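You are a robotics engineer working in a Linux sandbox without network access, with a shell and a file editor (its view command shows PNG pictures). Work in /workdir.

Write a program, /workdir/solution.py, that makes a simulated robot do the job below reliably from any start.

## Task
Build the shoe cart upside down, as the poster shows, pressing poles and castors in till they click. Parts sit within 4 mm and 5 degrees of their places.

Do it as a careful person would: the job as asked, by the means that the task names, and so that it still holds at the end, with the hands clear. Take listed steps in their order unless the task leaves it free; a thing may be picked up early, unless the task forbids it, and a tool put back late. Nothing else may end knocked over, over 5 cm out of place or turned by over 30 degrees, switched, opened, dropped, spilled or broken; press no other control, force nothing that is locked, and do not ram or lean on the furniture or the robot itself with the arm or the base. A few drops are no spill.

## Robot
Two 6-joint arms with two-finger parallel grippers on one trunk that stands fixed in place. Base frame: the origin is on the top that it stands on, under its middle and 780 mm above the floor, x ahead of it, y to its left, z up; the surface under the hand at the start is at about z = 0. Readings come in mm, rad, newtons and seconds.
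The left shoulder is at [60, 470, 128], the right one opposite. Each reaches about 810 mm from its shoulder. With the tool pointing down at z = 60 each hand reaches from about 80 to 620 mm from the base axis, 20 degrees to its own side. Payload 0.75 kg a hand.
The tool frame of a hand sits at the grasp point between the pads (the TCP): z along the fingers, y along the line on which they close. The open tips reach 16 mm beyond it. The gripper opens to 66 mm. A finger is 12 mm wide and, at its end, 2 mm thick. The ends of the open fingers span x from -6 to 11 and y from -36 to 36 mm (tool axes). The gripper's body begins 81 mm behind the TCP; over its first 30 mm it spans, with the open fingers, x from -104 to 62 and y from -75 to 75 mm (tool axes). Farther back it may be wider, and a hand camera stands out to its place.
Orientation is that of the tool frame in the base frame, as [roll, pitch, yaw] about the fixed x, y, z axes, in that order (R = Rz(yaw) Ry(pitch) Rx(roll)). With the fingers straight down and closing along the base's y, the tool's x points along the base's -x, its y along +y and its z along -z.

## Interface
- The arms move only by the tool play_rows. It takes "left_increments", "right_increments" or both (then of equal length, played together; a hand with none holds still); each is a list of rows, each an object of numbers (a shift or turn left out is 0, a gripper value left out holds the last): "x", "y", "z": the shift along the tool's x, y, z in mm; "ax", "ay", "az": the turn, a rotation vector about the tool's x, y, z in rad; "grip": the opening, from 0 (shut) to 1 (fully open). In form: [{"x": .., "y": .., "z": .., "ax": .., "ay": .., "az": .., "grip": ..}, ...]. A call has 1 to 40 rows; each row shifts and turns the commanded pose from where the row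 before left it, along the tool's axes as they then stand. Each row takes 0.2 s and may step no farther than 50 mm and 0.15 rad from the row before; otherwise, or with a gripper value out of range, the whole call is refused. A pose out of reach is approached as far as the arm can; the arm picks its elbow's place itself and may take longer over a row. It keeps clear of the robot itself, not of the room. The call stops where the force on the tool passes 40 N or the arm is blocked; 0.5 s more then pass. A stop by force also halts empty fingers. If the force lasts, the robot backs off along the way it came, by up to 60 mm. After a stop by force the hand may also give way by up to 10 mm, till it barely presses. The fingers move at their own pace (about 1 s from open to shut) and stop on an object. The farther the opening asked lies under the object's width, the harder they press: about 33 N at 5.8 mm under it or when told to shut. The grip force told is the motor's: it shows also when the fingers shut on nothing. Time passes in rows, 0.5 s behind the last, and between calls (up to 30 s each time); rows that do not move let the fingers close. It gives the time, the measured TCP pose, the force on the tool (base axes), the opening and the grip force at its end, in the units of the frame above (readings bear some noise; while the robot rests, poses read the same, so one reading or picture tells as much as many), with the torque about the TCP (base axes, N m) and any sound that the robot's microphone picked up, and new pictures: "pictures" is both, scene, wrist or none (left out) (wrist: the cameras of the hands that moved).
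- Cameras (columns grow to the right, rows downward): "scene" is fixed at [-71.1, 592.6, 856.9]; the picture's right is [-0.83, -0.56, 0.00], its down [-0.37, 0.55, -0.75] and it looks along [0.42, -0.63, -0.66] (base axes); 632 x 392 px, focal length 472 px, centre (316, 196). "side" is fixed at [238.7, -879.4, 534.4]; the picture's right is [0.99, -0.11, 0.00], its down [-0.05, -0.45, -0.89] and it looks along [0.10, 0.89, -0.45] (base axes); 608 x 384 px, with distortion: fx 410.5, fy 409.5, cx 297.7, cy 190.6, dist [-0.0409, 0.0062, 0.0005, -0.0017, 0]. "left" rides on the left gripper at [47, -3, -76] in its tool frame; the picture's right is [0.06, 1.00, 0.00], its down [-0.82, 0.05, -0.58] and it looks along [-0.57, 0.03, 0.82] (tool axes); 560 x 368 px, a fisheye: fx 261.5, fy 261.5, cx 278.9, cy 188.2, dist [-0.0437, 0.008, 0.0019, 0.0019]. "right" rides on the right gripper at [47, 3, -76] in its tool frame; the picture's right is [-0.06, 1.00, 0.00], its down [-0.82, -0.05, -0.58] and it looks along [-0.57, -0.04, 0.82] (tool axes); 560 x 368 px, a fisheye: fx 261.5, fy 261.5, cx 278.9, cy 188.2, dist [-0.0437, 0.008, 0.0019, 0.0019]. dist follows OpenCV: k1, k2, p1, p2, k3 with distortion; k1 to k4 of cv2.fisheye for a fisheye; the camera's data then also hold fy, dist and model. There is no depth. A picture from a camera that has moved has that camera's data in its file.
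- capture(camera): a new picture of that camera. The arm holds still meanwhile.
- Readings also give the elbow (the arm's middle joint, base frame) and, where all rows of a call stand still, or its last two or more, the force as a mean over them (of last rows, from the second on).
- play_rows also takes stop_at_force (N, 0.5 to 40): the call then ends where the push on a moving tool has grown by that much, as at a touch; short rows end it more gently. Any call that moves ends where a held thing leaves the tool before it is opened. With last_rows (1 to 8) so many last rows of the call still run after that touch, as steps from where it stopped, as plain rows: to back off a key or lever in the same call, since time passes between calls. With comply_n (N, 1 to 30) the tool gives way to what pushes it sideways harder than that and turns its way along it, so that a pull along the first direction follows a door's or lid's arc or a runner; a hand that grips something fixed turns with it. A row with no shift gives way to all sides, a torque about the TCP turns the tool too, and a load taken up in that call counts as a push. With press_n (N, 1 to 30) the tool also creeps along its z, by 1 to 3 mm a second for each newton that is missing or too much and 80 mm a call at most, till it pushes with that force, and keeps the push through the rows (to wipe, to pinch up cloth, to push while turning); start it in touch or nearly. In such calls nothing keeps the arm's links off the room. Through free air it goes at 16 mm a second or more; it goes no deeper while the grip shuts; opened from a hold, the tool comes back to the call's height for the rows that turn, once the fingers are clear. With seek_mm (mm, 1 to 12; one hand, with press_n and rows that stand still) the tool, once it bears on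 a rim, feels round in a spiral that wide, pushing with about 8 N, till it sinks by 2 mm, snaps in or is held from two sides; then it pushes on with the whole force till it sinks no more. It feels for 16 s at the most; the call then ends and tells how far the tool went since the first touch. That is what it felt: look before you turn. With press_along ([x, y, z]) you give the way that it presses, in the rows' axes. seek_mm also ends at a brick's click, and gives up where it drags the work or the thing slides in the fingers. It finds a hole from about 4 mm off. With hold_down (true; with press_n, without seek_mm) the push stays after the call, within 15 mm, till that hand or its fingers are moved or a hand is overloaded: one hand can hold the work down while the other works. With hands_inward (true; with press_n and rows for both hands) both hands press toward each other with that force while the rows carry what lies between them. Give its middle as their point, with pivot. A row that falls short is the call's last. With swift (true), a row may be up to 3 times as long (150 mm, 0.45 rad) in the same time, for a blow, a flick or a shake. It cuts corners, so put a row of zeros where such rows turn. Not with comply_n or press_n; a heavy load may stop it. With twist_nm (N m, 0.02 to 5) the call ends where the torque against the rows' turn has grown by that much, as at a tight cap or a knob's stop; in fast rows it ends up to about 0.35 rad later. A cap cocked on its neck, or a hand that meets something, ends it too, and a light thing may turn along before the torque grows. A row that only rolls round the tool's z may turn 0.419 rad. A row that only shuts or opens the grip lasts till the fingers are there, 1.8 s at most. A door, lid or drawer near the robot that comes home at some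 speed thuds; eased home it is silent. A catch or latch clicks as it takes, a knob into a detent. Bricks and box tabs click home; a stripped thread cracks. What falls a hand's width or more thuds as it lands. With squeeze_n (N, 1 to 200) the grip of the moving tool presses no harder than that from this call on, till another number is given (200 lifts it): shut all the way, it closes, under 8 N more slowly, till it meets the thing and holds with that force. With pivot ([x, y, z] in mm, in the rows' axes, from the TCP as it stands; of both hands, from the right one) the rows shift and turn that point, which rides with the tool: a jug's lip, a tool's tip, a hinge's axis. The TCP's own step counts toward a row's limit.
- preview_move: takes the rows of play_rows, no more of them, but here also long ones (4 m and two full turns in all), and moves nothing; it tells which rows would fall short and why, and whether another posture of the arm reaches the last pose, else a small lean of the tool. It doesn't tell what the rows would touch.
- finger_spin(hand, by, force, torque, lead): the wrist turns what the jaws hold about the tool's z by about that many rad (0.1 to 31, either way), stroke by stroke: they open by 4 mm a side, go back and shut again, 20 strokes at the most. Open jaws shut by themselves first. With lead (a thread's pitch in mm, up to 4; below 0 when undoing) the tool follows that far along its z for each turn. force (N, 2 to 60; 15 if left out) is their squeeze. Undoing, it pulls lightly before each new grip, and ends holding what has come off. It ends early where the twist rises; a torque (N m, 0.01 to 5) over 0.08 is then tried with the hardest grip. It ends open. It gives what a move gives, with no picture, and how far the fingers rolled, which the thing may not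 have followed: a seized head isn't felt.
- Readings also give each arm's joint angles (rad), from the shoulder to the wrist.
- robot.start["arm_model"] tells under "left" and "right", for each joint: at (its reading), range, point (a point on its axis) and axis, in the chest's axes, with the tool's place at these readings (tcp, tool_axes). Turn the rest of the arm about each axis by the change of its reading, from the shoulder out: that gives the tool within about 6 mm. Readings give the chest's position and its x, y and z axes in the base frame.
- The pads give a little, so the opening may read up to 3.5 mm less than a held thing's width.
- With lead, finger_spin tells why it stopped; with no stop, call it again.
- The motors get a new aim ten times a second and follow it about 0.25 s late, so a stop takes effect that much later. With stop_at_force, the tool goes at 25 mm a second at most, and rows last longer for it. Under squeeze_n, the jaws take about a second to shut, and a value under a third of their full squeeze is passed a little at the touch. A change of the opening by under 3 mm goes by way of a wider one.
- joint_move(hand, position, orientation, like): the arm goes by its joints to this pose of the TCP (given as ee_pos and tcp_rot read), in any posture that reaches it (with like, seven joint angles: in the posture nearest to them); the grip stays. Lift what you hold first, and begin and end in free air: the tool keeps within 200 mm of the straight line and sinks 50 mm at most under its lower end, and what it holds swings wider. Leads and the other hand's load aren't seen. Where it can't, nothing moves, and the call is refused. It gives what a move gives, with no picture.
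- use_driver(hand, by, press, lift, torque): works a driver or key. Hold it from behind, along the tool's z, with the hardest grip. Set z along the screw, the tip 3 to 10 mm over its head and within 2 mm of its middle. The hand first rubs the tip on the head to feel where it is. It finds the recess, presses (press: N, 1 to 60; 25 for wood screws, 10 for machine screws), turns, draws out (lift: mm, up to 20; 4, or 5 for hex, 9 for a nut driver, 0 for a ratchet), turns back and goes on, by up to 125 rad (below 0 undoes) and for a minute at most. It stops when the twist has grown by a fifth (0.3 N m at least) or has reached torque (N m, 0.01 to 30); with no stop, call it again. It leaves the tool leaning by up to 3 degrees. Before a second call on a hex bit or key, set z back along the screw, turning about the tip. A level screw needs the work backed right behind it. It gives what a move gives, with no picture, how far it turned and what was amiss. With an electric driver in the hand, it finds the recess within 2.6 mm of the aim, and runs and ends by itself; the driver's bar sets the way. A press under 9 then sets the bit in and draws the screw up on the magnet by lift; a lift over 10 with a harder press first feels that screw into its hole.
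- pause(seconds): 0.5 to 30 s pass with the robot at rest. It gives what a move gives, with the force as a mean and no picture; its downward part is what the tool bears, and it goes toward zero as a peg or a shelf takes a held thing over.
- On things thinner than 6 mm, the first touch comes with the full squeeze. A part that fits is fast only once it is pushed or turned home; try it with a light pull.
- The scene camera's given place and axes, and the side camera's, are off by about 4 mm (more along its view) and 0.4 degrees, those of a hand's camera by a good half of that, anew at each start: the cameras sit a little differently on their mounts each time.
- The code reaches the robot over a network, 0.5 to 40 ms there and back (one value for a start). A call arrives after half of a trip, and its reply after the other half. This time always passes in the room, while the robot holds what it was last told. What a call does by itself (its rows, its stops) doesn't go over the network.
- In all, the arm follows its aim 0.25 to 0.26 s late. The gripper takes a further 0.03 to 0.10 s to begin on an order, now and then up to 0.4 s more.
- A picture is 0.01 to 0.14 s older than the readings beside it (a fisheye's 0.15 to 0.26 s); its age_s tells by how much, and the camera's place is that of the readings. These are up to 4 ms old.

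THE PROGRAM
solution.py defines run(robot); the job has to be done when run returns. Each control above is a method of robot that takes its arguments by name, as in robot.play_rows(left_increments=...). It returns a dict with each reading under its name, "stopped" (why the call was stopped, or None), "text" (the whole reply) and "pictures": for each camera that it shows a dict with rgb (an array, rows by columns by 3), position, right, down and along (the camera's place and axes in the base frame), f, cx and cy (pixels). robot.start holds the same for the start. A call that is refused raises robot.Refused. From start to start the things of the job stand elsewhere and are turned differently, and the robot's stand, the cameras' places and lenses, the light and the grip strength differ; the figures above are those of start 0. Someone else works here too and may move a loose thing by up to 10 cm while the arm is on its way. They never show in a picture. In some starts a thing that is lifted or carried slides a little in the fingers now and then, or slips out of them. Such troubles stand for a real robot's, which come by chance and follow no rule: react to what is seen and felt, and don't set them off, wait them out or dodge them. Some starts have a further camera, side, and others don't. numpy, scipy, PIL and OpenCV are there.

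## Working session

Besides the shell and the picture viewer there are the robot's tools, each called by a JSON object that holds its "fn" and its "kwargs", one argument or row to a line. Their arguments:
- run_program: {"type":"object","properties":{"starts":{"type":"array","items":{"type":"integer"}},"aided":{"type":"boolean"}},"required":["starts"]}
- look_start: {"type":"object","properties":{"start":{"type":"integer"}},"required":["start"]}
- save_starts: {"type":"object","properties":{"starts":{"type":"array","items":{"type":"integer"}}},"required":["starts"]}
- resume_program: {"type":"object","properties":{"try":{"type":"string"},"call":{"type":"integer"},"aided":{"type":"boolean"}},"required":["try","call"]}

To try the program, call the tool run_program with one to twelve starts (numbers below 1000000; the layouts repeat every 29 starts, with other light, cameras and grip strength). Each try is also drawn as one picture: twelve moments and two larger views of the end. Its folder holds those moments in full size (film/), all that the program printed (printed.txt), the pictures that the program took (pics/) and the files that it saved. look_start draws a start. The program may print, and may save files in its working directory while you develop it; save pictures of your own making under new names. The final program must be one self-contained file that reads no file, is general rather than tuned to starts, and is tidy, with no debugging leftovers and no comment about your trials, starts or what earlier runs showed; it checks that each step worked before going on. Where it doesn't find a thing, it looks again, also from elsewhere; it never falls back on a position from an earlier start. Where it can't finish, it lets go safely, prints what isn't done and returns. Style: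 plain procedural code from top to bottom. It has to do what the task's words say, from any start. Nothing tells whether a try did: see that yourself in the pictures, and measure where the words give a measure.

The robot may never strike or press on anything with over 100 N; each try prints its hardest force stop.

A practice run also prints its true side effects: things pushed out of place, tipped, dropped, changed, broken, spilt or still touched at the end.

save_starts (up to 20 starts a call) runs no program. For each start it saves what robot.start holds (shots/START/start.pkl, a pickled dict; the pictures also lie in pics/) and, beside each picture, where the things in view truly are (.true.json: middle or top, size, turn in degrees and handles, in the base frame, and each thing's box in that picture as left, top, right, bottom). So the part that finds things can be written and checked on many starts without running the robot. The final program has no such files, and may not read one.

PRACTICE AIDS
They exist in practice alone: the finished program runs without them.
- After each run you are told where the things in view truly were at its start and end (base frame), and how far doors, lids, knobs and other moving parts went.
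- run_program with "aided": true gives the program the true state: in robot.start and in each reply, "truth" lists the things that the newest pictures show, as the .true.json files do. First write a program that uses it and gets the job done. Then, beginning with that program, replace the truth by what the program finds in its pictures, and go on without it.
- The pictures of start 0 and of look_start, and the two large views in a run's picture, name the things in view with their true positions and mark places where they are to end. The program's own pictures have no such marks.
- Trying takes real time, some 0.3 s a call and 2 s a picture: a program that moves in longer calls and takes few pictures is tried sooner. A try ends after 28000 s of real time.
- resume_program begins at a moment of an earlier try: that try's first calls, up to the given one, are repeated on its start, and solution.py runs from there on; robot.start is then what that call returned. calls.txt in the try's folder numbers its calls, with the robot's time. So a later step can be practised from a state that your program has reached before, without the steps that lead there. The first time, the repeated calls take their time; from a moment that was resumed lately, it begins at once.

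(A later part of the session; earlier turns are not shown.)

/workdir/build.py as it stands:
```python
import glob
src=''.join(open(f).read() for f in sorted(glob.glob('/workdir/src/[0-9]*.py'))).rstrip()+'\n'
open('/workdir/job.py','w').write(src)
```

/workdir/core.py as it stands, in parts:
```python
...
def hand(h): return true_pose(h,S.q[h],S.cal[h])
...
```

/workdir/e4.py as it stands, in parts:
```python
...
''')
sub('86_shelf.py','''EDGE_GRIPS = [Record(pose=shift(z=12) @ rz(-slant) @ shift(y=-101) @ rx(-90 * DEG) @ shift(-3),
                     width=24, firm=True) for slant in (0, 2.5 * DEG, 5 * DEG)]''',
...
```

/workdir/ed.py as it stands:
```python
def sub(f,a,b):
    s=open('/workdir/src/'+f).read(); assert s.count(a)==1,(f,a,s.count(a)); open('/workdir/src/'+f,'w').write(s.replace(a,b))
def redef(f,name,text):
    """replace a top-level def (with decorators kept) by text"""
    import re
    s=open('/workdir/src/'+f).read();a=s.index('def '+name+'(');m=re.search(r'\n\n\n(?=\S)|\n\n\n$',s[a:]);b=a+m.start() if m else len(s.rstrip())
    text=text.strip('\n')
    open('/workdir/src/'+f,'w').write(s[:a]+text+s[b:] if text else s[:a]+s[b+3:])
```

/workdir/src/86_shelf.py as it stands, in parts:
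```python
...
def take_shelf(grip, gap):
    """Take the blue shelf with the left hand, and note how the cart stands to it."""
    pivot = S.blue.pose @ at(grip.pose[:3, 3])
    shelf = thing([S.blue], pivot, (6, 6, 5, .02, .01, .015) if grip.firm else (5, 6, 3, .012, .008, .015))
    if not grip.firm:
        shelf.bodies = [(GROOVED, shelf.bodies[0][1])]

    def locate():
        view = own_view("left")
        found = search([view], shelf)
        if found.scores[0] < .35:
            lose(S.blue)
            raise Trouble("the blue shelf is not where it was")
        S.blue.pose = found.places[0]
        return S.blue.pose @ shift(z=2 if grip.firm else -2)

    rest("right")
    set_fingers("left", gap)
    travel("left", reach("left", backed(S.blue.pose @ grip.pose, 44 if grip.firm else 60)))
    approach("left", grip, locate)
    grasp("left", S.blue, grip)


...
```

```bash
cd /workdir; python - <<'E'
from ed import *
sub('86_shelf.py','"""Take the blue shelf with the left hand, and note how the cart stands to it."""','"""Take the blue shelf with the left hand."""')
E
cat t58.py; for s in 4 25; do sed -n '/> fit_next castor/,$p' runs/027_start$s/out.txt | grep -v CHECK | cut -c1-190 | head -64; done
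```

```text
from off import *
import sys
ims=[]
for a in sys.argv[2:]:
    run,n=a.split(':');v=load(sys.argv[1]+'_start'+run,int(n))
    cs=[p for p in S.parts if p.kind=='castor'];T=tool(v.camera)
    p=min(cs,key=lambda p:norm(middle_of(p)-(T@shift(z=30))[:3,3]))
    ts=[t for t in v.truth or [] if t['name']=='castor'];m=(p.pose@shift(11.7,0,22))[:3,3]
    t=min(ts,key=lambda t:norm(m-t['centre'])) if ts else None
    print(a,v.camera,'mine',m.round(),'tilt %.0f'%(np.arccos(p.pose[2,2])/DEG),t and (t['centre'],t['yaw'],t['tilt']),'gap',opening(v.camera))
    im=draw(v,[[body(p)]],scale=3);ims.append(label(crop(im,v,middle_of(p),3,95,size=400),a))
save(ims,cols=4)
[811 2825s] > fit_next castor [0, 1, 2, 3]
[811 2831s]  > pick castor@[517. -20.  18.] right w8 [ 4. -8.  4.] z[-0.4  0.8  0.5]
[816 2863s]  ! pick the castor is not where it was
[816 2863s] ! fit_next the castor is not where it was
trying again: the castor is not where it was
[817 2865s] > fit_next castor [0, 1, 2, 3]
[817 2865s]  > survey ['castor'] [517.4 -19.8  17.7]
[826 2901s]   > inspect castor [527.7 -59.   61.1]
[838 2963s]   < inspect v134 None
[842 2984s]   > inspect castor [ 502.8 -139.4   60. ]
[848 3007s]   < inspect v137 None
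[848 3007s]   > inspect castor [542.9 -44.3  41.2]
[854 3031s]   < inspect v139 None
[857 3049s]   > inspect castor [543.8 -33.2  29.1]
[866 3093s]   < inspect v143 [597.3 -18.5  16.3] 0.67 0.05
[866 3093s]  < survey v143 ['white shelf@[395. 117.  14.]', 'blue shelf@[396. 116. 282.]', 'pole@[557.   8. 158.]', 'pole@[234. 225. 159.]', 'pole@[566. 210. 159.]', 'pole@[225.  22. 158.]',
[866 3096s]  > pick castor@[557. -18.  16.] right w43 [15.  5. 48.] z[-0.6 -0.8 -0.3]
[871 3110s]   locate v144 0.61 0.59 [ 0.8 -2.9 59.1  0.8 -0.1 -0.1]
[878 3122s]   locate v145 0.61 0.59 [-0.9 -4.8 38.   1.4 -0.8 -0.1]
[881 3126s]   locate v146 0.61 0.61 [ 1.8  0.9 31.   0.4  0.4 -0.6]
[882 3131s]   arrived [ 4.2  3.7 -6.7 -0.3  0.9 -0.3]
[885 3141s]   ! grasp the right hand did not get hold of the castor
[885 3141s]  ! pick the right hand did not get hold of the castor
[885 3141s] ! fit_next the right hand did not get hold of the castor
trying again: the right hand did not get hold of the castor
[886 3143s] > fit_next castor [0, 1, 2, 3]
[886 3143s]  > inspect castor [548.7 -27.1  18.2]
[892 3165s]  < inspect v148 [571.4 -10.2  -1. ] 0.74 0.04
[892 3168s]  > pick castor@[559. -42.  21.] right w43 [15. -3. 50.] z[-0.6  0.5 -0.6]
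[897 3189s]   locate v149 0.55 0.52 [ 1.   0.5 58.8  2.7  6.   3.1]
[910 3222s]   locate v150 0.47 0.44 [-2.   5.6 37.1  0.1  0.8  1. ]
[921 3248s]   locate v151 0.5 0.47 [ 0.7  1.1 32.8  3.5  1.1  2.5]
[922 3253s]   arrived [ -8.3  -2.2 -10.   -0.2  -1.6  -0.7]
[923 3262s]    STOPPED stopped in row 1 (right hand): the held thing left the tool; the commanded pose is now the measured one
[925 3274s]   ! grasp the right hand did not get hold of the castor
[925 3274s]  ! pick the right hand did not get hold of the castor
[925 3274s] ! fit_next the right hand did not get hold of the castor
trying again: the right hand did not get hold of the castor
[926 3276s] > fit_next castor [0, 1, 2, 3]
[926 3276s]  > inspect castor [546.5 -39.4  26.7]
[932 3302s]  < inspect v153 [598.9   8.9  11. ] 0.9 0.11
[932 3305s]  > pick castor@[596. -31.  11.] right w43 [14. -5. 49.] z[-0.5  0.8 -0.5]
[936 3331s]   locate v154 0.56 0.56 [ 7.9 -7.8 65.   5.3  1.6  6. ]
[949 3366s]   locate v155 0.57 0.54 [ 0.3  5.8 36.8  1.3 -0.1  2.3]
[952 3372s]   locate v156 0.55 0.55 [ 0.8 -5.2 32.2  2.   0.2  4.3]
[960 3393s]   arrived [ 0.4  1.5  0.2 -0.5  0.  -1.3]
[961 3397s]   < grasp right 38.6 | true [594.0, -28.0, 18.0] y-14 t90 mine [604.  -21.7  13.8]
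[964 3406s]   < look_in_hand v157 0.41 [-0.6 -0.7  1.5 -0.1  0.8  0.2] gap 38.6
[964 3406s]  < pick gap 38.6
[964 3406s]  > hand_over castor right 4.44
[968 3425s]   < look_in_hand v158 0.67 [-6.7  2.4  8.9  1.9 -0.  -0.1] gap 38.6
[971 3448s]   locate v159 0.52 0.51 [ 7.9  9.  74.9 -2.3  0.6 -1.5]
[978 3472s]   locate v160 0.46 0.48 [-8.5  3.5 35.3  0.6  2.4  1.8]
[985 3492s]   locate v161 0.54 0.54 [-0.5  2.5 31.4 -2.1 -5.9 -0.8]
[986 3496s]   arrived [-0.9 -0.2  1.  -0.  -0.  -0.8]
[987 3499s]   < grasp left 34.6 | true [186.0, -193.0, 281.0] y-178 t66 mine [ 178.1 -182.7  275.5]
[992 3514s]   < look_in_hand v162 0.57 [-3.1 -0.8 -1.5 -1.7  8.4 -1.1] gap 34.6
[992 3514s]  > hand_over castor left 5.81
[998 3549s]   < look_in_hand v163 0.54 [-3.7 -0.7 -1.1 -2.3  8.3 -1.9] gap 34.5
[1001 3566s]   locate v164 0.51 0.54 [-7.7  1.  68.8 -0.3 -1.3 -0.1]
[1008 3581s]   locate v165 0.47 0.47 [-0.8  1.9 41.2  0.9 -0.  -0.5]
[1009 3584s]   arrived [ 0.8  1.3 -0.3 -0.   0.3  0.1]
[1010 3586s]   < grasp right 40.6 | true [198.0, -160.0, 344.0] y-141 t55 mine [ 186.1 -153.5  349. ]
[1015 3595s]   < look_in_hand v166 0.52 [ 1.6 -0.2  4.3 -0.6  0.3  0.8] gap 38.9
[740 2733s] > fit_next castor [0, 1, 2, 3]
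[740 2740s]  > pick castor@[ 467. -198.   24.] right w8 [ -0. -10.   9.] z[0. 1. 0.]
[745 2770s]   locate v136 0.61 0.61 [-3.9 -1.7 59.5 -3.9  0.3 -0.4]
[750 2781s]   locate v137 0.6 0.6 [ 4.   0.1 36.8  1.3  0.6 -0.7]
[757 2797s]   locate v138 0.55 0.55 [-3.2 -0.8 28.5  0.4  1.   0.7]
[758 2800s]   arrived [ 1.3 -1.3  0.6  0.1  0.3  0.2]
[761 2809s]   ! grasp the right hand did not get hold of the castor
[761 2809s]  ! pick the right hand did not get hold of the castor
[761 2809s] ! fit_next the right hand did not get hold of the castor
trying again: the right hand did not get hold of the castor
[762 2812s] > fit_next castor [0, 1, 2, 3]
[762 2812s]  > inspect castor [ 466.2 -181.1   28.7]
[768 2828s]  < inspect v140 [ 505.  -204.    25.4] 0.83 0.31
[768 2831s]  > pick castor@[ 466. -194.   26.] right w43 [12. -6. 46.] z[-0.  1. -0.]
[772 2855s]   locate v141 0.62 0.57 [-1.9 -0.5 64.1  0.6 -0.1 -0.1]
[777 2866s]   locate v142 0.6 0.51 [-0.6  3.6 37.3 -1.1 -3.3  2.5]
[780 2871s]   locate v143 0.6 0.6 [ 1.1 -1.7 34.   0.9 -1.  -1.4]
[781 2874s]   arrived [-0.9 -0.3  1.2  0.   0.3  0.1]
[784 2884s]   ! grasp the right hand did not get hold of the castor
[784 2884s]  ! pick the right hand did not get hold of the castor
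[784 2884s] ! fit_next the right hand did not get hold of the castor
trying again: the right hand did not get hold of the castor
[785 2886s] > fit_next castor [0, 1, 2, 3]
[785 2886s]  > inspect castor [ 465.6 -180.6   26.2]
[791 2902s]  < inspect v145 [ 485.5 -203.8   25.8] 0.87 0.31
[791 2905s]  > pick castor@[ 168. -139.   20.] right w43 [12. -6. 46.] z[-0.  1. -0.]
[795 2930s]   locate v146 0.65 0.58 [-2.7  8.2 67.6 -3.5 -3.9 -1.1]
[802 2941s]   locate v147 0.58 0.57 [-3.2 -5.8 35.8  2.7 -2.  -1.5]
[809 2957s]   locate v148 0.59 0.58 [ 2.6  3.7 30.  -0.1  0.6  0.6]
[811 2962s]   arrived [ 1.   0.5  0.6 -0.1 -0.1  0.5]
[812 2966s]   < grasp right 38.1 | true [182.0, -145.0, 18.0] y132 t90 mine [ 174.1 -157.5   14.5]
[815 2977s]   < look_in_hand v149 0.38 [ -7.7   2.8  -0.5  -1.9 -24.8  -5.4] gap 38.1
[815 2977s]  < pick gap 38.1
[815 2977s]  > hand_over castor right 4.47
[819 3001s]   < look_in_hand v150 0.41 [ -7.4   4.1   0.8   1.6 -35.   -5.7] gap 38.1
[822 3021s]  ! hand_over the left hand does not see the castor
[822 3021s] ! fit_next the left hand does not see the castor
trying again: the left hand does not see the castor
[823 3025s] > fit_next castor [0, 1, 2, 3]
[823 3028s]  > hand_over castor right 10.69
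[829 3063s]   < look_in_hand v152 0.39 [ -6.9   4.9  -0.6   3.6 -27.1  -8.4] gap 38.1
[832 3079s]  ! hand_over the left hand does not see the castor
[832 3079s] ! fit_next the left hand does not see the castor
trying again: the left hand does not see the castor
giving up (fit_next did not work in 4 attempts); not done: the castors
[833 3083s] > finish
[835 3097s]  > put_down castor
[839 3124s]  < put_down [ 113.7 -210.6   15. ] [ 0.6 -0.8  0.1]
[841 3132s] < finish white [391.5  50.    0.6] -1.16 blue [392.2  50.  268.6] | true [394.0, 51.0, 285.0] y179 t0 mine [392.3  50.  285.6]
[841 3132s] end
```

```bash
cd /workdir && ls && wc -l src/*.py && cat hooks.py
```

```text
__pycache__
base.py
build.py
cal0.pkl
cal6.pkl
castors.pkl
close.pkl
core.py
data.py
dev.py
dry
dry.py
dryall.sh
e1.py
e2.py
e3.py
e4.py
ed.py
exp.py
hooks.py
job.py
mont.py
mot.py
o5.txt
o6.txt
obs.pkl
off.py
pics
rep.py
runs
see.py
shots
sim.py
solution.py
src
src_bak1
src_bak2
start0
survey.pkl
t1.py
t10.py
t11.py
t12.py
t13.py
t14.py
t15.py
t15b.py
t16.py
t17.py
t18.py
t19.py
t2.py
t20.py
t21.py
t22.py
t23.py
t24.py
t25.py
t26.py
t27.py
t28.py
t29.py
t3.py
t30.py
t31.py
t32.py
t33.py
t34.py
t35.py
t4.py
t40.py
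t41.py
t42.py
t43.py
t5.py
t50.py
t51.py
t52.py
t53.py
t54.py
t55.py
t56.py
t57.py
t58.py
t6.py
t60.py
t61.py
t62.py
t63.py
t64.py
t65.py
t7.py
t8.py
t9.py
tab.py
v
vis.py
   108 src/10_geometry.py
   159 src/20_shapes.py
   106 src/30_arm.py
   161 src/40_paths.py
   141 src/50_motion.py
   317 src/60_vision.py
   223 src/70_find.py
   110 src/75_calibrate.py
   112 src/78_survey.py
   150 src/80_grips.py
   183 src/82_pick.py
   203 src/84_fit.py
   201 src/86_shelf.py
   134 src/95_job.py
  2308 total
"""dev only: wraps job.py's functions with logging, keeps views, checkpoints"""
import os;os.environ['OMP_NUM_THREADS']='1'
import sys,faulthandler,pickle,time,traceback,functools
sys.path.insert(0,'/workdir')
import build,job
from job import *
np.set_printoptions(suppress=True,linewidth=200,precision=2)
H=Record(calls=0,t0=time.time(),views=0,truth={},depth=0)
def log(*a): print('[%d %ds]'%(H.calls,time.time()-H.t0)+' '*H.depth,*[np.round(x,1) if isinstance(x,np.ndarray) else round(x,2) if isinstance(x,float) else x for x in a])
def wrap(name,after=None,before=None):
    f=getattr(job,name)
    @functools.wraps(f)
    def g(*a,**k):
        if before: before(*a,**k)
        r=f(*a,**k)
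        if after: after(r,*a,**k)
        return r
    setattr(job,name,g)
def on_call(r,control,**k):
    H.calls+=1
    for t in r.get('truth') or []: H.truth[(t['name'],tuple(t['centre']))]=t
    H.last_truth=r.get('truth') or getattr(H,'last_truth',None)
    if 'heard' in r['text']: log('HEARD',[l for l in r['text'].split('\n') if 'heard' in l])
    if r.get('stopped'): log('STOPPED',r['stopped'])
SHAPE_NAMES={}
def slim(v):
    return dict(camera=v.camera,lens=v.lens,pose=v.pose,q=dict(S.q),gaps={h:opening(h) for h in OTHER},errors=dict(S.errors),mount=dict(S.mount),white=dict(S.white_tint),
                parts=[(p.kind,p.on,place_of(p)) for p in S.parts],truth=getattr(H,'last_truth',None),call=H.calls)
def on_view(v,*a,**k):
    v.n=H.views=H.views+1;os.makedirs('views',exist_ok=True);pickle.dump(slim(v),open('views/%03d.pkl'%v.n,'wb'))
def checkpoint(name=None):
    d={k:v for k,v in vars(S).items() if k not in('robot',)};d['reply']={k:v for k,v in S.reply.items() if k not in('pictures',)}
    name='state_%d.pkl'%H.calls;pickle.dump((d,H.calls,H.views),open(name,'wb'));log('CHECKPOINT',name)
def restore(robot,path):
    d,H.calls,H.views=pickle.load(open('/workdir/runs/'+path,'rb'));vars(S).update(d);S.robot=robot;S.reply={**S.reply,**robot.start}
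def start(limit=900):
    faulthandler.dump_traceback_later(limit,exit=True,file=open('watchdog.txt','w'));sys.stdout=open('out.txt','w',buffering=1)
    wrap('call',on_call);wrap('make_view',on_view)
def truths(name): return [t for t in H.truth.values() if t['name']==name]
def guarded(f):
    try: f()
    except Exception: traceback.print_exc(file=sys.stdout);print('FAILED',file=sys.stderr)
    log('end')
def nm(p): return p.kind+'@'+str(middle_of(p).round())
def err(A,B): return untwist(inv(A)@B)*[1,1,1,57.3,57.3,57.3]
def trace(name,desc=None,res=None):
    f=getattr(job,name)
    @functools.wraps(f)
    def g(*a,**k):
        if desc: log('>',name,*desc(*a,**k))
        H.depth+=1
        try: r=f(*a,**k)
        except Trouble as e: H.depth-=1;log('!',name,e);raise
        H.depth-=1
        if res: log('<',name,*res(r,*a,**k))
        return r
    setattr(job,name,g)
def gd(g): return 'w%d %s z%s'%(g.width,(g.pose@shift(x=3))[:3,3].round(),g.pose[:3,2].round(1))
def truth_of(kind,pose):
    """the true thing nearest to a pose, from the newest pictures"""
    name={'pole':'cart pole','sleeve':'castor sleeve','castor':'castor','blue shelf':'blue cart shelf','white shelf':'white cart shelf'}[kind]
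    m=(pose@shift(z={'castor':23.5}.get(kind,MIDDLE[kind])))[:3,3];T=[t for t in getattr(H,'last_truth',None) or [] if t['name']==name]
    if not T: return ()
    t=min(T,key=lambda t:norm(m-t['centre']));return ('| true',t['centre'],'y%d t%d'%(t['yaw'],t['tilt']),'mine',m)
def traces(full=True):
    last={}
    wrap('search',lambda r,*a,**k:last.update(search=r));wrap('fit',lambda r,*a,**k:last.update(prev=last.get('fit'),fit=r))
    wrap('offset_between',lambda r,*a,**k:last.update(ob=r));wrap('judged',lambda r,*a,**k:last.update(judged=r))
    trace('pick',lambda p,h,g:(nm(p),h,gd(g)),lambda r,p,h,g:('gap',opening(h)))
    trace('hand_over',lambda p,c:(p.kind,p.on,float(c.min())))
    trace('insert',lambda p,c:(p.kind,p.on,c,gd(present_grip(p))),lambda r,p,c:('white',S.white.pose[:3,3],float(heading(S.white.pose)/DEG),*truth_of('white shelf',S.white.pose)))
    trace('put_down',lambda p:(p.kind,),lambda r,p:(middle_of(p),p.pose[2,:3]))
    for n in ('find_shelves','calibrate','uncover_white','fit_blue_shelf','lower_shelf','finish'): trace(n,lambda:(),lambda r:('white',S.white.pose[:3,3],float(heading(S.white.pose)/DEG),'blue',place_of(S.blue)[:3,3],*truth_of('blue shelf',place_of(S.blue))))
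    trace('move_by_rim',lambda t,a:(float(a/DEG),),lambda r,*a:());trace('take_shelf',lambda g,gap:(gap,),lambda r,*a:('gap',opening('left'),*truth_of('blue shelf',place_of(S.blue))));trace('find_again',lambda s:(s.kind,),lambda r,s:(s.pose[:3,3],))
    trace('plan_turning',None,lambda r:(r[0].pose[:3,3],np.array(r[1])[:,:3,3].round().tolist()))
    trace('fit_next',lambda k,c:(k,c),lambda r,*a:(checkpoint() if full else '',))
    trace('survey',lambda *a:a,lambda r,*a:('v%d'%H.views,[nm(p) for p in S.parts]))
    wrap('press',before=lambda p,s:last.update(pressing=(p,s),steps=[]))
    wrap('drive',lambda r,*a:last.get('pressing') and last['steps'].append('%.1f/%.0f'%(height_over(*last['pressing'][::-1]),S.reply[{'left':'left','right':'right'}.get(last['pressing'][0].on,'left')+'_wrist_force'][2])))
    trace('press',None,lambda r,p,s,*a:(last.pop('pressing') and 'height',float(r),(inv(s)@place_of(p))[:2,3],'F',np.array(S.reply[p.on+'_wrist_force']),' '.join(last['steps'])))
    trace('poise',None,lambda r,p,s:('off',(inv(s)@place_of(p))[:3,3]-[0,0,ENTRY[p.kind]],'tilt',(inv(s)@place_of(p))[:2,2]*57.3))
    if not full: return
    trace('look_in_hand',None,lambda r,p:('v%d'%H.views,float(last['search'].scores[0]),err(p.grip.pose,inv(p.pose)),'gap',opening(p.on)))
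    trace('sight',None,lambda r,p,c,*w:('v%d'%H.views,'off',(inv(r)@place_of(p))[:3,3]-[0,0,ENTRY[p.kind]],'tilt',(inv(r)@place_of(p))[:2,2]*57.3,'local',err(seat_of(p.kind,c),r)[:3],'doubt',float(last['ob'][1]),'sc',last['prev'].scores.round(2).tolist(),*truth_of(p.kind,place_of(p))))
    trace('shelf_in_cart',None,lambda r,v:('v%d'%H.views,err(shift(z=268)@rz(np.pi),r),last['search'].scores.round(2).tolist(),*truth_of('blue shelf',S.white.pose@r)))
    trace('is_seen',None,lambda r,p,v:('v%d'%H.views,r,float(last['judged'].merit),*truth_of(p.kind,place_of(p))))
    trace('grasp',None,lambda r,h,p,g:(h,opening(h),*truth_of(p.kind,place_of(p))))
    trace('inspect',lambda p:(p.kind,(p.pose@DRUMS[p.kind][1])[:3,3]),lambda r,p:('v%d'%H.views,None) if not r else ('v%d'%H.views,r.places[0][:3,3],float(r.merit),float(r.lead)))
    f=job.approach
    def approach(hand,grip,locate):
        def loc():
            P=locate();log('locate v%d'%H.views,float(last['search'].scores[0]),float(last['fit'].scores[0]),err(tool(hand),P@grip.pose));last['goal']=P@grip.pose;return P
        f(hand,grip,loc);log('arrived',err(last['goal'],tool(hand)))
    job.approach=approach
def few_attempts(n):
    f=job.persist;job.persist=lambda attempts,*a:f(min(attempts,n),*a)
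```

```bash
cd /workdir && cat src/0*.py src/10_*.py src/20_*.py src/30_*.py 2>/dev/null
```

```text
"""Builds the shoe cart upside down: four poles into the white shelf, the blue shelf onto the
poles, then a sleeve and a castor at each corner.

Everything is located by fitting shape models to the edges in the pictures. The same fits
calibrate the arms, and guide each part onto its seat while the free hand's camera watches.
Lengths are in mm, angles in rad, and poses are 4x4 matrices (or stacks of them).
"""
from functools import lru_cache
from itertools import permutations, product
from types import SimpleNamespace as Record

import cv2
import numpy as np
from numpy.linalg import inv, norm
from scipy.optimize import least_squares
from scipy.spatial import ConvexHull
from scipy.spatial.transform import Rotation

DEG = np.pi / 180
S = Record()  # all that is known of the robot and the parts; filled in by begin()


class Trouble(Exception):
    """A step did not work out."""


# ---------------------------------------------------------------- geometry

def unit(v):
    return v / np.maximum(norm(v, axis=-1, keepdims=True), 1e-12)


def grid(*axes):
    """All combinations of the given values, one to a row."""
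    return np.stack(np.meshgrid(*axes, indexing="ij"), -1).reshape(-1, len(axes)).astype(float)


def steps(first, last, step):
    return np.arange(first, last + step / 2, step)


def frame(rotation, position):
    T = np.zeros(np.broadcast_shapes(np.shape(rotation)[:-2], np.shape(position)[:-1]) + (4, 4))
    T[..., :3, :3], T[..., :3, 3], T[..., 3, 3] = rotation, position, 1
    return T


def at(position):
    return frame(np.eye(3), position)


def shift(x=0, y=0, z=0):
    return at(np.stack(np.broadcast_arrays(x, y, z), -1))


def turn(axis, angle):
    i, j = (axis + 1) % 3, (axis + 2) % 3
    T = np.zeros(np.shape(angle) + (4, 4))
    T[..., axis, axis] = T[..., 3, 3] = 1
    T[..., i, i] = T[..., j, j] = np.cos(angle)
    T[..., j, i], T[..., i, j] = np.sin(angle), -np.sin(angle)
    return T


def rx(angle):
    return turn(0, angle)


def ry(angle):
    return turn(1, angle)


def rz(angle):
    return turn(2, angle)


def twist(x):
    """The pose for a shift and a rotation vector."""
    x = np.array(x, float)
    return frame(Rotation.from_rotvec(x[..., 3:]).as_matrix(), x[..., :3])


def untwist(T):
    return np.concatenate([T[..., :3, 3], Rotation.from_matrix(T[..., :3, :3]).as_rotvec()], -1)


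def apply(T, points):
    return np.asarray(points, float) @ np.swapaxes(T[..., :3, :3], -1, -2) + T[..., None, :3, 3]


def heading(T):
    return np.arctan2(T[1, 0], T[0, 0])


def raised(T, height):
    return shift(z=height) @ T


def backed(T, length):
    return T @ shift(z=-length)


def between(A, B, share):
    """Poses on the straight way from A to B."""
    x = untwist(inv(A) @ B)
    return A @ twist(np.multiply.outer(share, x))


# ---------------------------------------------------------------- shapes

def block(x, y, z, corner=0):
    """A box over the given ranges, its upright edges rounded: its middle, half sizes, radius."""
    low, high = np.array([x, y, z], float).T
    return at((low + high) / 2), (high - low) / 2 - [corner, corner, 0], corner


def rod(radius, z, x=0, y=0):
    return block((x - radius, x + radius), (y - radius, y + radius), z, radius)


def moved(T, one):
    return (T @ one[0],) + one[1:]


def ring(radius, z, x=0, y=0, angles=steps(0, 345, 15) * DEG):
    return np.c_[x + radius * np.cos(angles), y + radius * np.sin(angles), np.full(len(angles), z)]


def hull(*points, creased=True):
    """A convex solid: its face planes, and its edges as two ends and two face normals each."""
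    points = np.vstack(points)
    convex = ConvexHull(points)
    face, k = np.nonzero(convex.neighbors > np.arange(len(convex.neighbors))[:, None])
    normals = convex.equations[:, :3]
    edges = np.stack([points[convex.simplices[face, (k + 1) % 3]],
                      points[convex.simplices[face, (k + 2) % 3]],
                      normals[face], normals[convex.neighbors[face, k]]], 1)
    bend = (edges[:, 2] * edges[:, 3]).sum(1)
    middle = points.mean(0)
    return Record(points=points, planes=np.unique(convex.equations.round(5), axis=0),
                  edges=edges[bend < .9999], crease=creased & (bend[bend < .9999] < .6),
                  middle=middle, radius=norm(points - middle, axis=1).max())


def block_hull(one, creased=True):
    T, half, corner = one
    rims = [ring(corner, z, x, y) for x, y, z in grid(*zip(-half, half))]
    return hull(apply(T, np.unique(np.vstack(rims), axis=0)), creased=creased)


def block_balls(one):
    """Balls (x, y, z, radius) that fill a block."""
    T, half, corner = one
    half = half + [corner, corner, 0]
    radius = half.min()
    counts = np.ceil(2 * (half - radius) / max(1.4 * radius, 9)).astype(int) + 1
    centres = grid(*[np.linspace(-a, a, n) for a, n in zip(half - radius, counts)])
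    return np.c_[apply(T, centres), np.full(len(centres), radius)]


def loop(points, normal):
    """A closed line drawn on a face."""
    return np.stack([points, np.roll(points, -1, 0), np.broadcast_to(normal, points.shape)], 1)


def shape(blocks, solids=None, lines=(), step=3, colour=None):
    """Blocks and balls serve to keep clear of a thing, the rest to recognise it."""
    solids = [block_hull(b) for b in blocks] if solids is None else solids
    for one, other in permutations(solids, 2):
        outside = (one.edges[:, :2].mean(1) @ other.planes[:, :3].T + other.planes[:, 3]).max(1) > -.1
        one.edges, one.crease = one.edges[outside], one.crease[outside]
    return Record(blocks=blocks, balls=np.vstack([block_balls(b) for b in blocks]), solids=solids,
                  lines=np.vstack([np.zeros((0, 3, 3)), *lines]), step=step, colour=colour)


def shelf_shape(bore, colour, grooves=()):
    slab = block_hull(block((-180, 180), (-115, 115), (0, 24.2), 13), False)
    bosses = [rod(13.4, (24.2, SHELF_TOP), x, y) for x, y in SOCKETS]
    solids = [slab] + [block_hull(b) for b in bosses]
    for solid in solids:  # a top must not hide the lines that lie just below it
        solid.planes[solid.planes[:, 2] > .9, 3] += 4 if solid is slab else 1.5
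    lines = [loop(ring(bore, 33, x, y)[::-1], (0, 0, 1)) for x, y in SOCKETS]
    lines += [loop(grid((-148, 148), (y - half, y + half), [DECK])[[0, 1, 3, 2]], (0, 0, 1))
              for y, half in grooves]
    return shape([block((-180, 180), (-115, 115), (0, DECK), 13)] + bosses, solids, lines, 5, colour)


def pole_shape():
    tube, tip = rod(8, (0, 260)), rod(5.5, (260, 308))
    point = hull(ring(5.5, 260), ring(5.5, 302), ring(3.5, 308))
    return shape([tube, tip], [block_hull(tube), point], step=4, colour=GREY)


def sleeve_shape():
    bores = [loop(ring(6, 0), (0, 0, -1)), loop(ring(6, 34), (0, 0, 1))]
    return shape([rod(11, (0, 34))], lines=bores, step=2.5, colour=BLACK)


def castor_shape():
    wheels, stem = moved(AXLE, rod(20, (-17.1, 17.1))), rod(3.9, (0, 15))
    arc = np.linspace(82, 276, 19) * DEG
    hood = hull(*[apply(AXLE, ring(22.4, z, angles=arc)) for z in (-16.8, 16.8)], creased=False)
    solids = [block_hull(wheels), hood, hull(ring(10.2, 15), ring(7.8, 38.4)), block_hull(stem)]
    return shape([moved(AXLE, rod(21.5, (-17.5, 17.5))), rod(10.2, (15, 36)), stem], solids,
                 step=2.5, colour=CREAM)


def rack_shape():
    """The board with the poles' cradles and the castors' bar, about the middle of the poles."""
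    board, bar = block((-175, 167), (-80, 190), (-28, -20)), block((-165, 165), (145, 173), (-20, 0))
    cradles = [block((x - 6, x + 6), (-74, 74), (-20, -3)) for x in (-112, 67)]
    return shape([board, bar] + cradles, [block_hull(board), block_hull(bar)], step=6, colour=WOOD)


@lru_cache(None)
def finger_shape(gap):
    """Both fingers in the tool frame, at an opening of so many whole mm."""
    pieces = [((-3, 9.5), (0, 4), (9, 17)), ((-6, 12.5), (0, 8), (-2, 9)),
              ((-10, 16), (0, 13), (-18, -2)), ((-15, 21), (0, 21), (-38, -18)),
              ((-19, 26), (4, 30), (-81, -38))]
    blade = np.array([(8.4, 0, 17), (-1.5, 0, 17), (8.4, 1.5, 17), (-1.5, 1.5, 17), (21, 6, -38),
                      (21, 21, -38), (-19, 6.5, -57), (-19, 22, -57), (10, 6, -60)])
    knuckle = np.vstack([ring(12, y, 14, -48)[:, [0, 2, 1]] for y in (7.5, 30)])
    root = grid((-19, 23), (7, 28), (-57, -75))
    blocks = [block(x, sorted(side * (np.array(y) + gap / 2)), z)
              for side in (1, -1) for x, y, z in pieces]
    solids = [hull((points + [0, gap / 2, 0]) * [1, side, 1], creased=False)
              for points in (blade, knuckle, root) for side in (1, -1)]
    return shape(blocks, solids)


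# A part's frame has z up as the part is fitted, and its origin at the part's lower end.
SOCKETS = np.array([(166.2, 101.3), (166.2, -101.3), (-166.2, 101.3), (-166.2, -101.3)])
DECK, SHELF_TOP = 20.5, 34
AXLE = shift(11.7, 0, 46.2) @ rx(90 * DEG)  # the frame of a castor's wheels, z along the axle
# Colours: brightness, redness and greenness against the white shelf (as logarithms), and their spread.
WHITE = (-.1, .02, 0), (.4, .13, .05)
BLUE = (-.2, -.35, .02), (.45, .17, .06)
GREY = (-.5, .01, 0), (.28, .12, .04)
BLACK = (-1.65, .01, -.015), (.6, .18, .06)
CREAM = (-.3, .18, .047), (.45, .11, .03)
WOOD = (-.68, .49, .03), (.6, .2, .06)
DARKEST = -1.9
SHAPES = {"white shelf": shelf_shape(8.3, WHITE), "blue shelf": shelf_shape(6.4, BLUE),
          "pole": pole_shape(), "sleeve": sleeve_shape(), "castor": castor_shape(),
          "rack": rack_shape()}
GROOVED = shelf_shape(6.4, BLUE, ((-99.7, .6), (-40, 1), (40, 1)))  # the blue shelf from near by
# The cylinder by which a small part is first recognised, and where it is in the part.
DRUMS = {"sleeve": (shape([rod(11, (-17, 17))], step=2.5, colour=BLACK), shift(z=17)),
         "castor": (shape([rod(21.4, (-17, 17))], step=3.5, colour=CREAM), AXLE)}

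PALM = shape([block((-25, 25), (-76, 76), (-117, -81)), block((28, 64), (-12, 12), (-102, -76)),
              block((-42, 20), (-22, 22), (-152, -117)), block((-122, -40), (-22, 22), (-152, -98)),
              rod(42, (-240, -150))])
FOREARM = shape([rod(34, (0, 270)), rod(45, (-40, 110))])
UPPER_ARM = shape([rod(48, (190, 330))])
ARM_BASE = shape([rod(105, (-128, -105)), rod(70, (-105, 45))])
MAST = shape([rod(55, (0, 105)), moved(shift(10, 0, 85) @ ry(-19 * DEG), rod(25, (0, 700)))])

# The room, about the wall's foot abreast of the white shelf: the wall, the lamp over the table,
# the corner in which the tall things stand, and the low clutter on either side.
TABLE = block((-300, 900), (-1200, 1200), (-100, 0))
FURNITURE = [block((0, 200), (-1200, 1200), (0, 1200)), block((-180, 0), (-205, 595), (600, 1200)),
             block((-178, 0), (405, 1200), (0, 280))]
SIDE_CLUTTER = [block((-590, 0), (-1200, -425), (0, 50)), block((-590, 0), (455, 1200), (0, 50))]


# ---------------------------------------------------------------- the arms' kinematics

OTHER = {"left": "right", "right": "left"}
SENSE = {"left": -1, "right": 1}
SHOULDER = {"left": shift(60, 470, 128), "right": shift(60, -470, 128)}
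UPPER_LENGTH, FOREARM_LENGTH, HAND_LENGTH, ELBOW_OFFSET = 305.94, 300, 199.7, .1974
# The ranges used keep the elbow bent, and the wrist on one side of its singularity.
LOW = np.array([-1.6, -1.5, .48, -2.95, .3, -2.95])
HIGH = np.array([2.4, 1.15, 2.8, 2.95, 2.12, 2.95])
REST = np.array([-.1, -.55, 1.75, 0, 1.75, 0])
BACKLASH = np.array([.25, .14, .13, .22, .15, .5]) * DEG
STIFFNESS = np.array([100, 200, 400, 72, 125, 30])  # N m / rad

# An arm's errors: six joint offsets, the sag of shoulder and elbow, the tool's shift and tilt,
# and the base's shift and tilt.
ERROR_SPREAD = np.array([.02, .008, .008, .04, .04, .04, .01, .01,
                         1.5, 1.5, 3, .003, .003, 4, 4, 3, .003, .003])


def links(hand, q):
    """The frames of the upper arm, the forearm and the tool, for joints as they are read."""
    q, sense = np.moveaxis(q, -1, 0), SENSE[hand]
    upper = SHOULDER[hand] @ rz(sense * q[0]) @ ry(q[1] + ELBOW_OFFSET)
    fore = upper @ shift(z=UPPER_LENGTH) @ ry(q[2] - ELBOW_OFFSET)
    wrist = fore @ shift(z=FOREARM_LENGTH) @ rz(sense * q[3]) @ ry(q[4]) @ rz(sense * q[5])
    return upper, fore, wrist @ shift(z=HAND_LENGTH)


def read_pose(hand, q):
    return links(hand, q)[2]


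def leverage(q):
    """How strongly the arm's weight turns each joint."""
    q = np.moveaxis(q, -1, 0)
    sin, cos = np.sin(q[1] + q[2]), np.cos(q[1] + q[2])
    elbow = sin + .27 * (sin * np.cos(q[4]) + cos * np.sin(q[4]) * np.cos(q[3]))
    return np.stack([0 * sin, elbow + 1.2 * np.sin(q[1] + ELBOW_OFFSET), elbow,
                     sin * np.sin(q[3]) * np.sin(q[4]),
                     sin * np.cos(q[3]) * np.cos(q[4]) + cos * np.sin(q[4]), 0 * sin], -1)


def joint_errors(q, errors):
    return errors[:6] + leverage(q) * [0, .5 * errors[6], .4 * errors[7], .004, -.007, 0]


def end_errors(hand, errors):
    """How the arm's base and its tool lie off their places."""
    base = SHOULDER[hand] @ twist(np.r_[errors[13:], 0]) @ inv(SHOULDER[hand])
    return base, twist(np.r_[errors[8:13], 0])


def true_pose(hand, q, errors=None):
    errors = S.errors[hand] if errors is None else errors
    base, tip = end_errors(hand, errors)
    return base @ read_pose(hand, q + joint_errors(q, errors)) @ tip


def tool(hand):
    return true_pose(hand, S.q[hand])


def posture(hand, T):
    """The joint readings at which the tool truly is at T, and whether the arm can take them."""
    base, tip = end_errors(hand, S.errors[hand])
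    T, sense = inv(base @ SHOULDER[hand]) @ T @ inv(tip), SENSE[hand]
    x, y, z = np.moveaxis(backed(T, HAND_LENGTH)[..., :3, 3], -1, 0)
    a, b, c = UPPER_LENGTH, FOREARM_LENGTH, np.sqrt(x * x + y * y + z * z)
    yaw, lean = np.arctan2(y, x), np.arctan2(np.hypot(x, y), z)
    upper = lean - np.arccos(np.clip((a * a + c * c - b * b) / (2 * a * c), -1, 1))
    fore = lean + np.arccos(np.clip((b * b + c * c - a * a) / (2 * b * c), -1, 1))
    W = ry(-fore) @ rz(-yaw) @ T
    q = np.stack([sense * yaw, upper - ELBOW_OFFSET, fore - upper + ELBOW_OFFSET,
                  sense * np.arctan2(W[..., 1, 2], W[..., 0, 2]),
                  np.arccos(np.clip(W[..., 2, 2], -1, 1)),
                  sense * np.arctan2(W[..., 2, 1], -W[..., 2, 0])], -1)
    q = q - joint_errors(q, S.errors[hand])
    return q, ((q > LOW) & (q < HIGH)).all(-1)


def strain(q):
    """A cost that grows as a posture nears the ends of the joints' ranges."""
    room = np.minimum(q - LOW, HIGH - q) / [.2, .2, .6, .3, .3, .3]
    return (np.clip(1 - room, 0, 1) ** 2).sum(-1)


def jacobian(hand, q, pose=np.eye(4)):
    """For each joint's turn, the motion of a point that has that pose in the tool's frame."""
    poses = read_pose(hand, q + np.vstack([np.zeros(6), 1e-4 * np.eye(6)])) @ pose
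    return (poses[1:, :3, 3] - poses[0, :3, 3]) * 1e4


def bend_under(hand, q, force):
    """How far the joints give to a force on the tool."""
    return jacobian(hand, q) @ force / STIFFNESS / 1000


def lead(hand, q, way):
    """How far the command has to lie beyond the joints for weight and for friction."""
    lever = leverage(q)
    weight = lever * [0, -14.5, 0, 6, -4.8, 0] + [0, 0, -6.5, 0, 0, 0]
    friction = [3.2, 8, 5.7, 3.2, 4, 4.5] + np.abs(lever) * [0, 7, 2.5, 3, 0, 0]
    load = WEIGHT[S.held[hand].kind] if S.held[hand] else 0
    return (weight + way * friction) / 1000 + way * BACKLASH + bend_under(hand, q, [0, 0, load])
```

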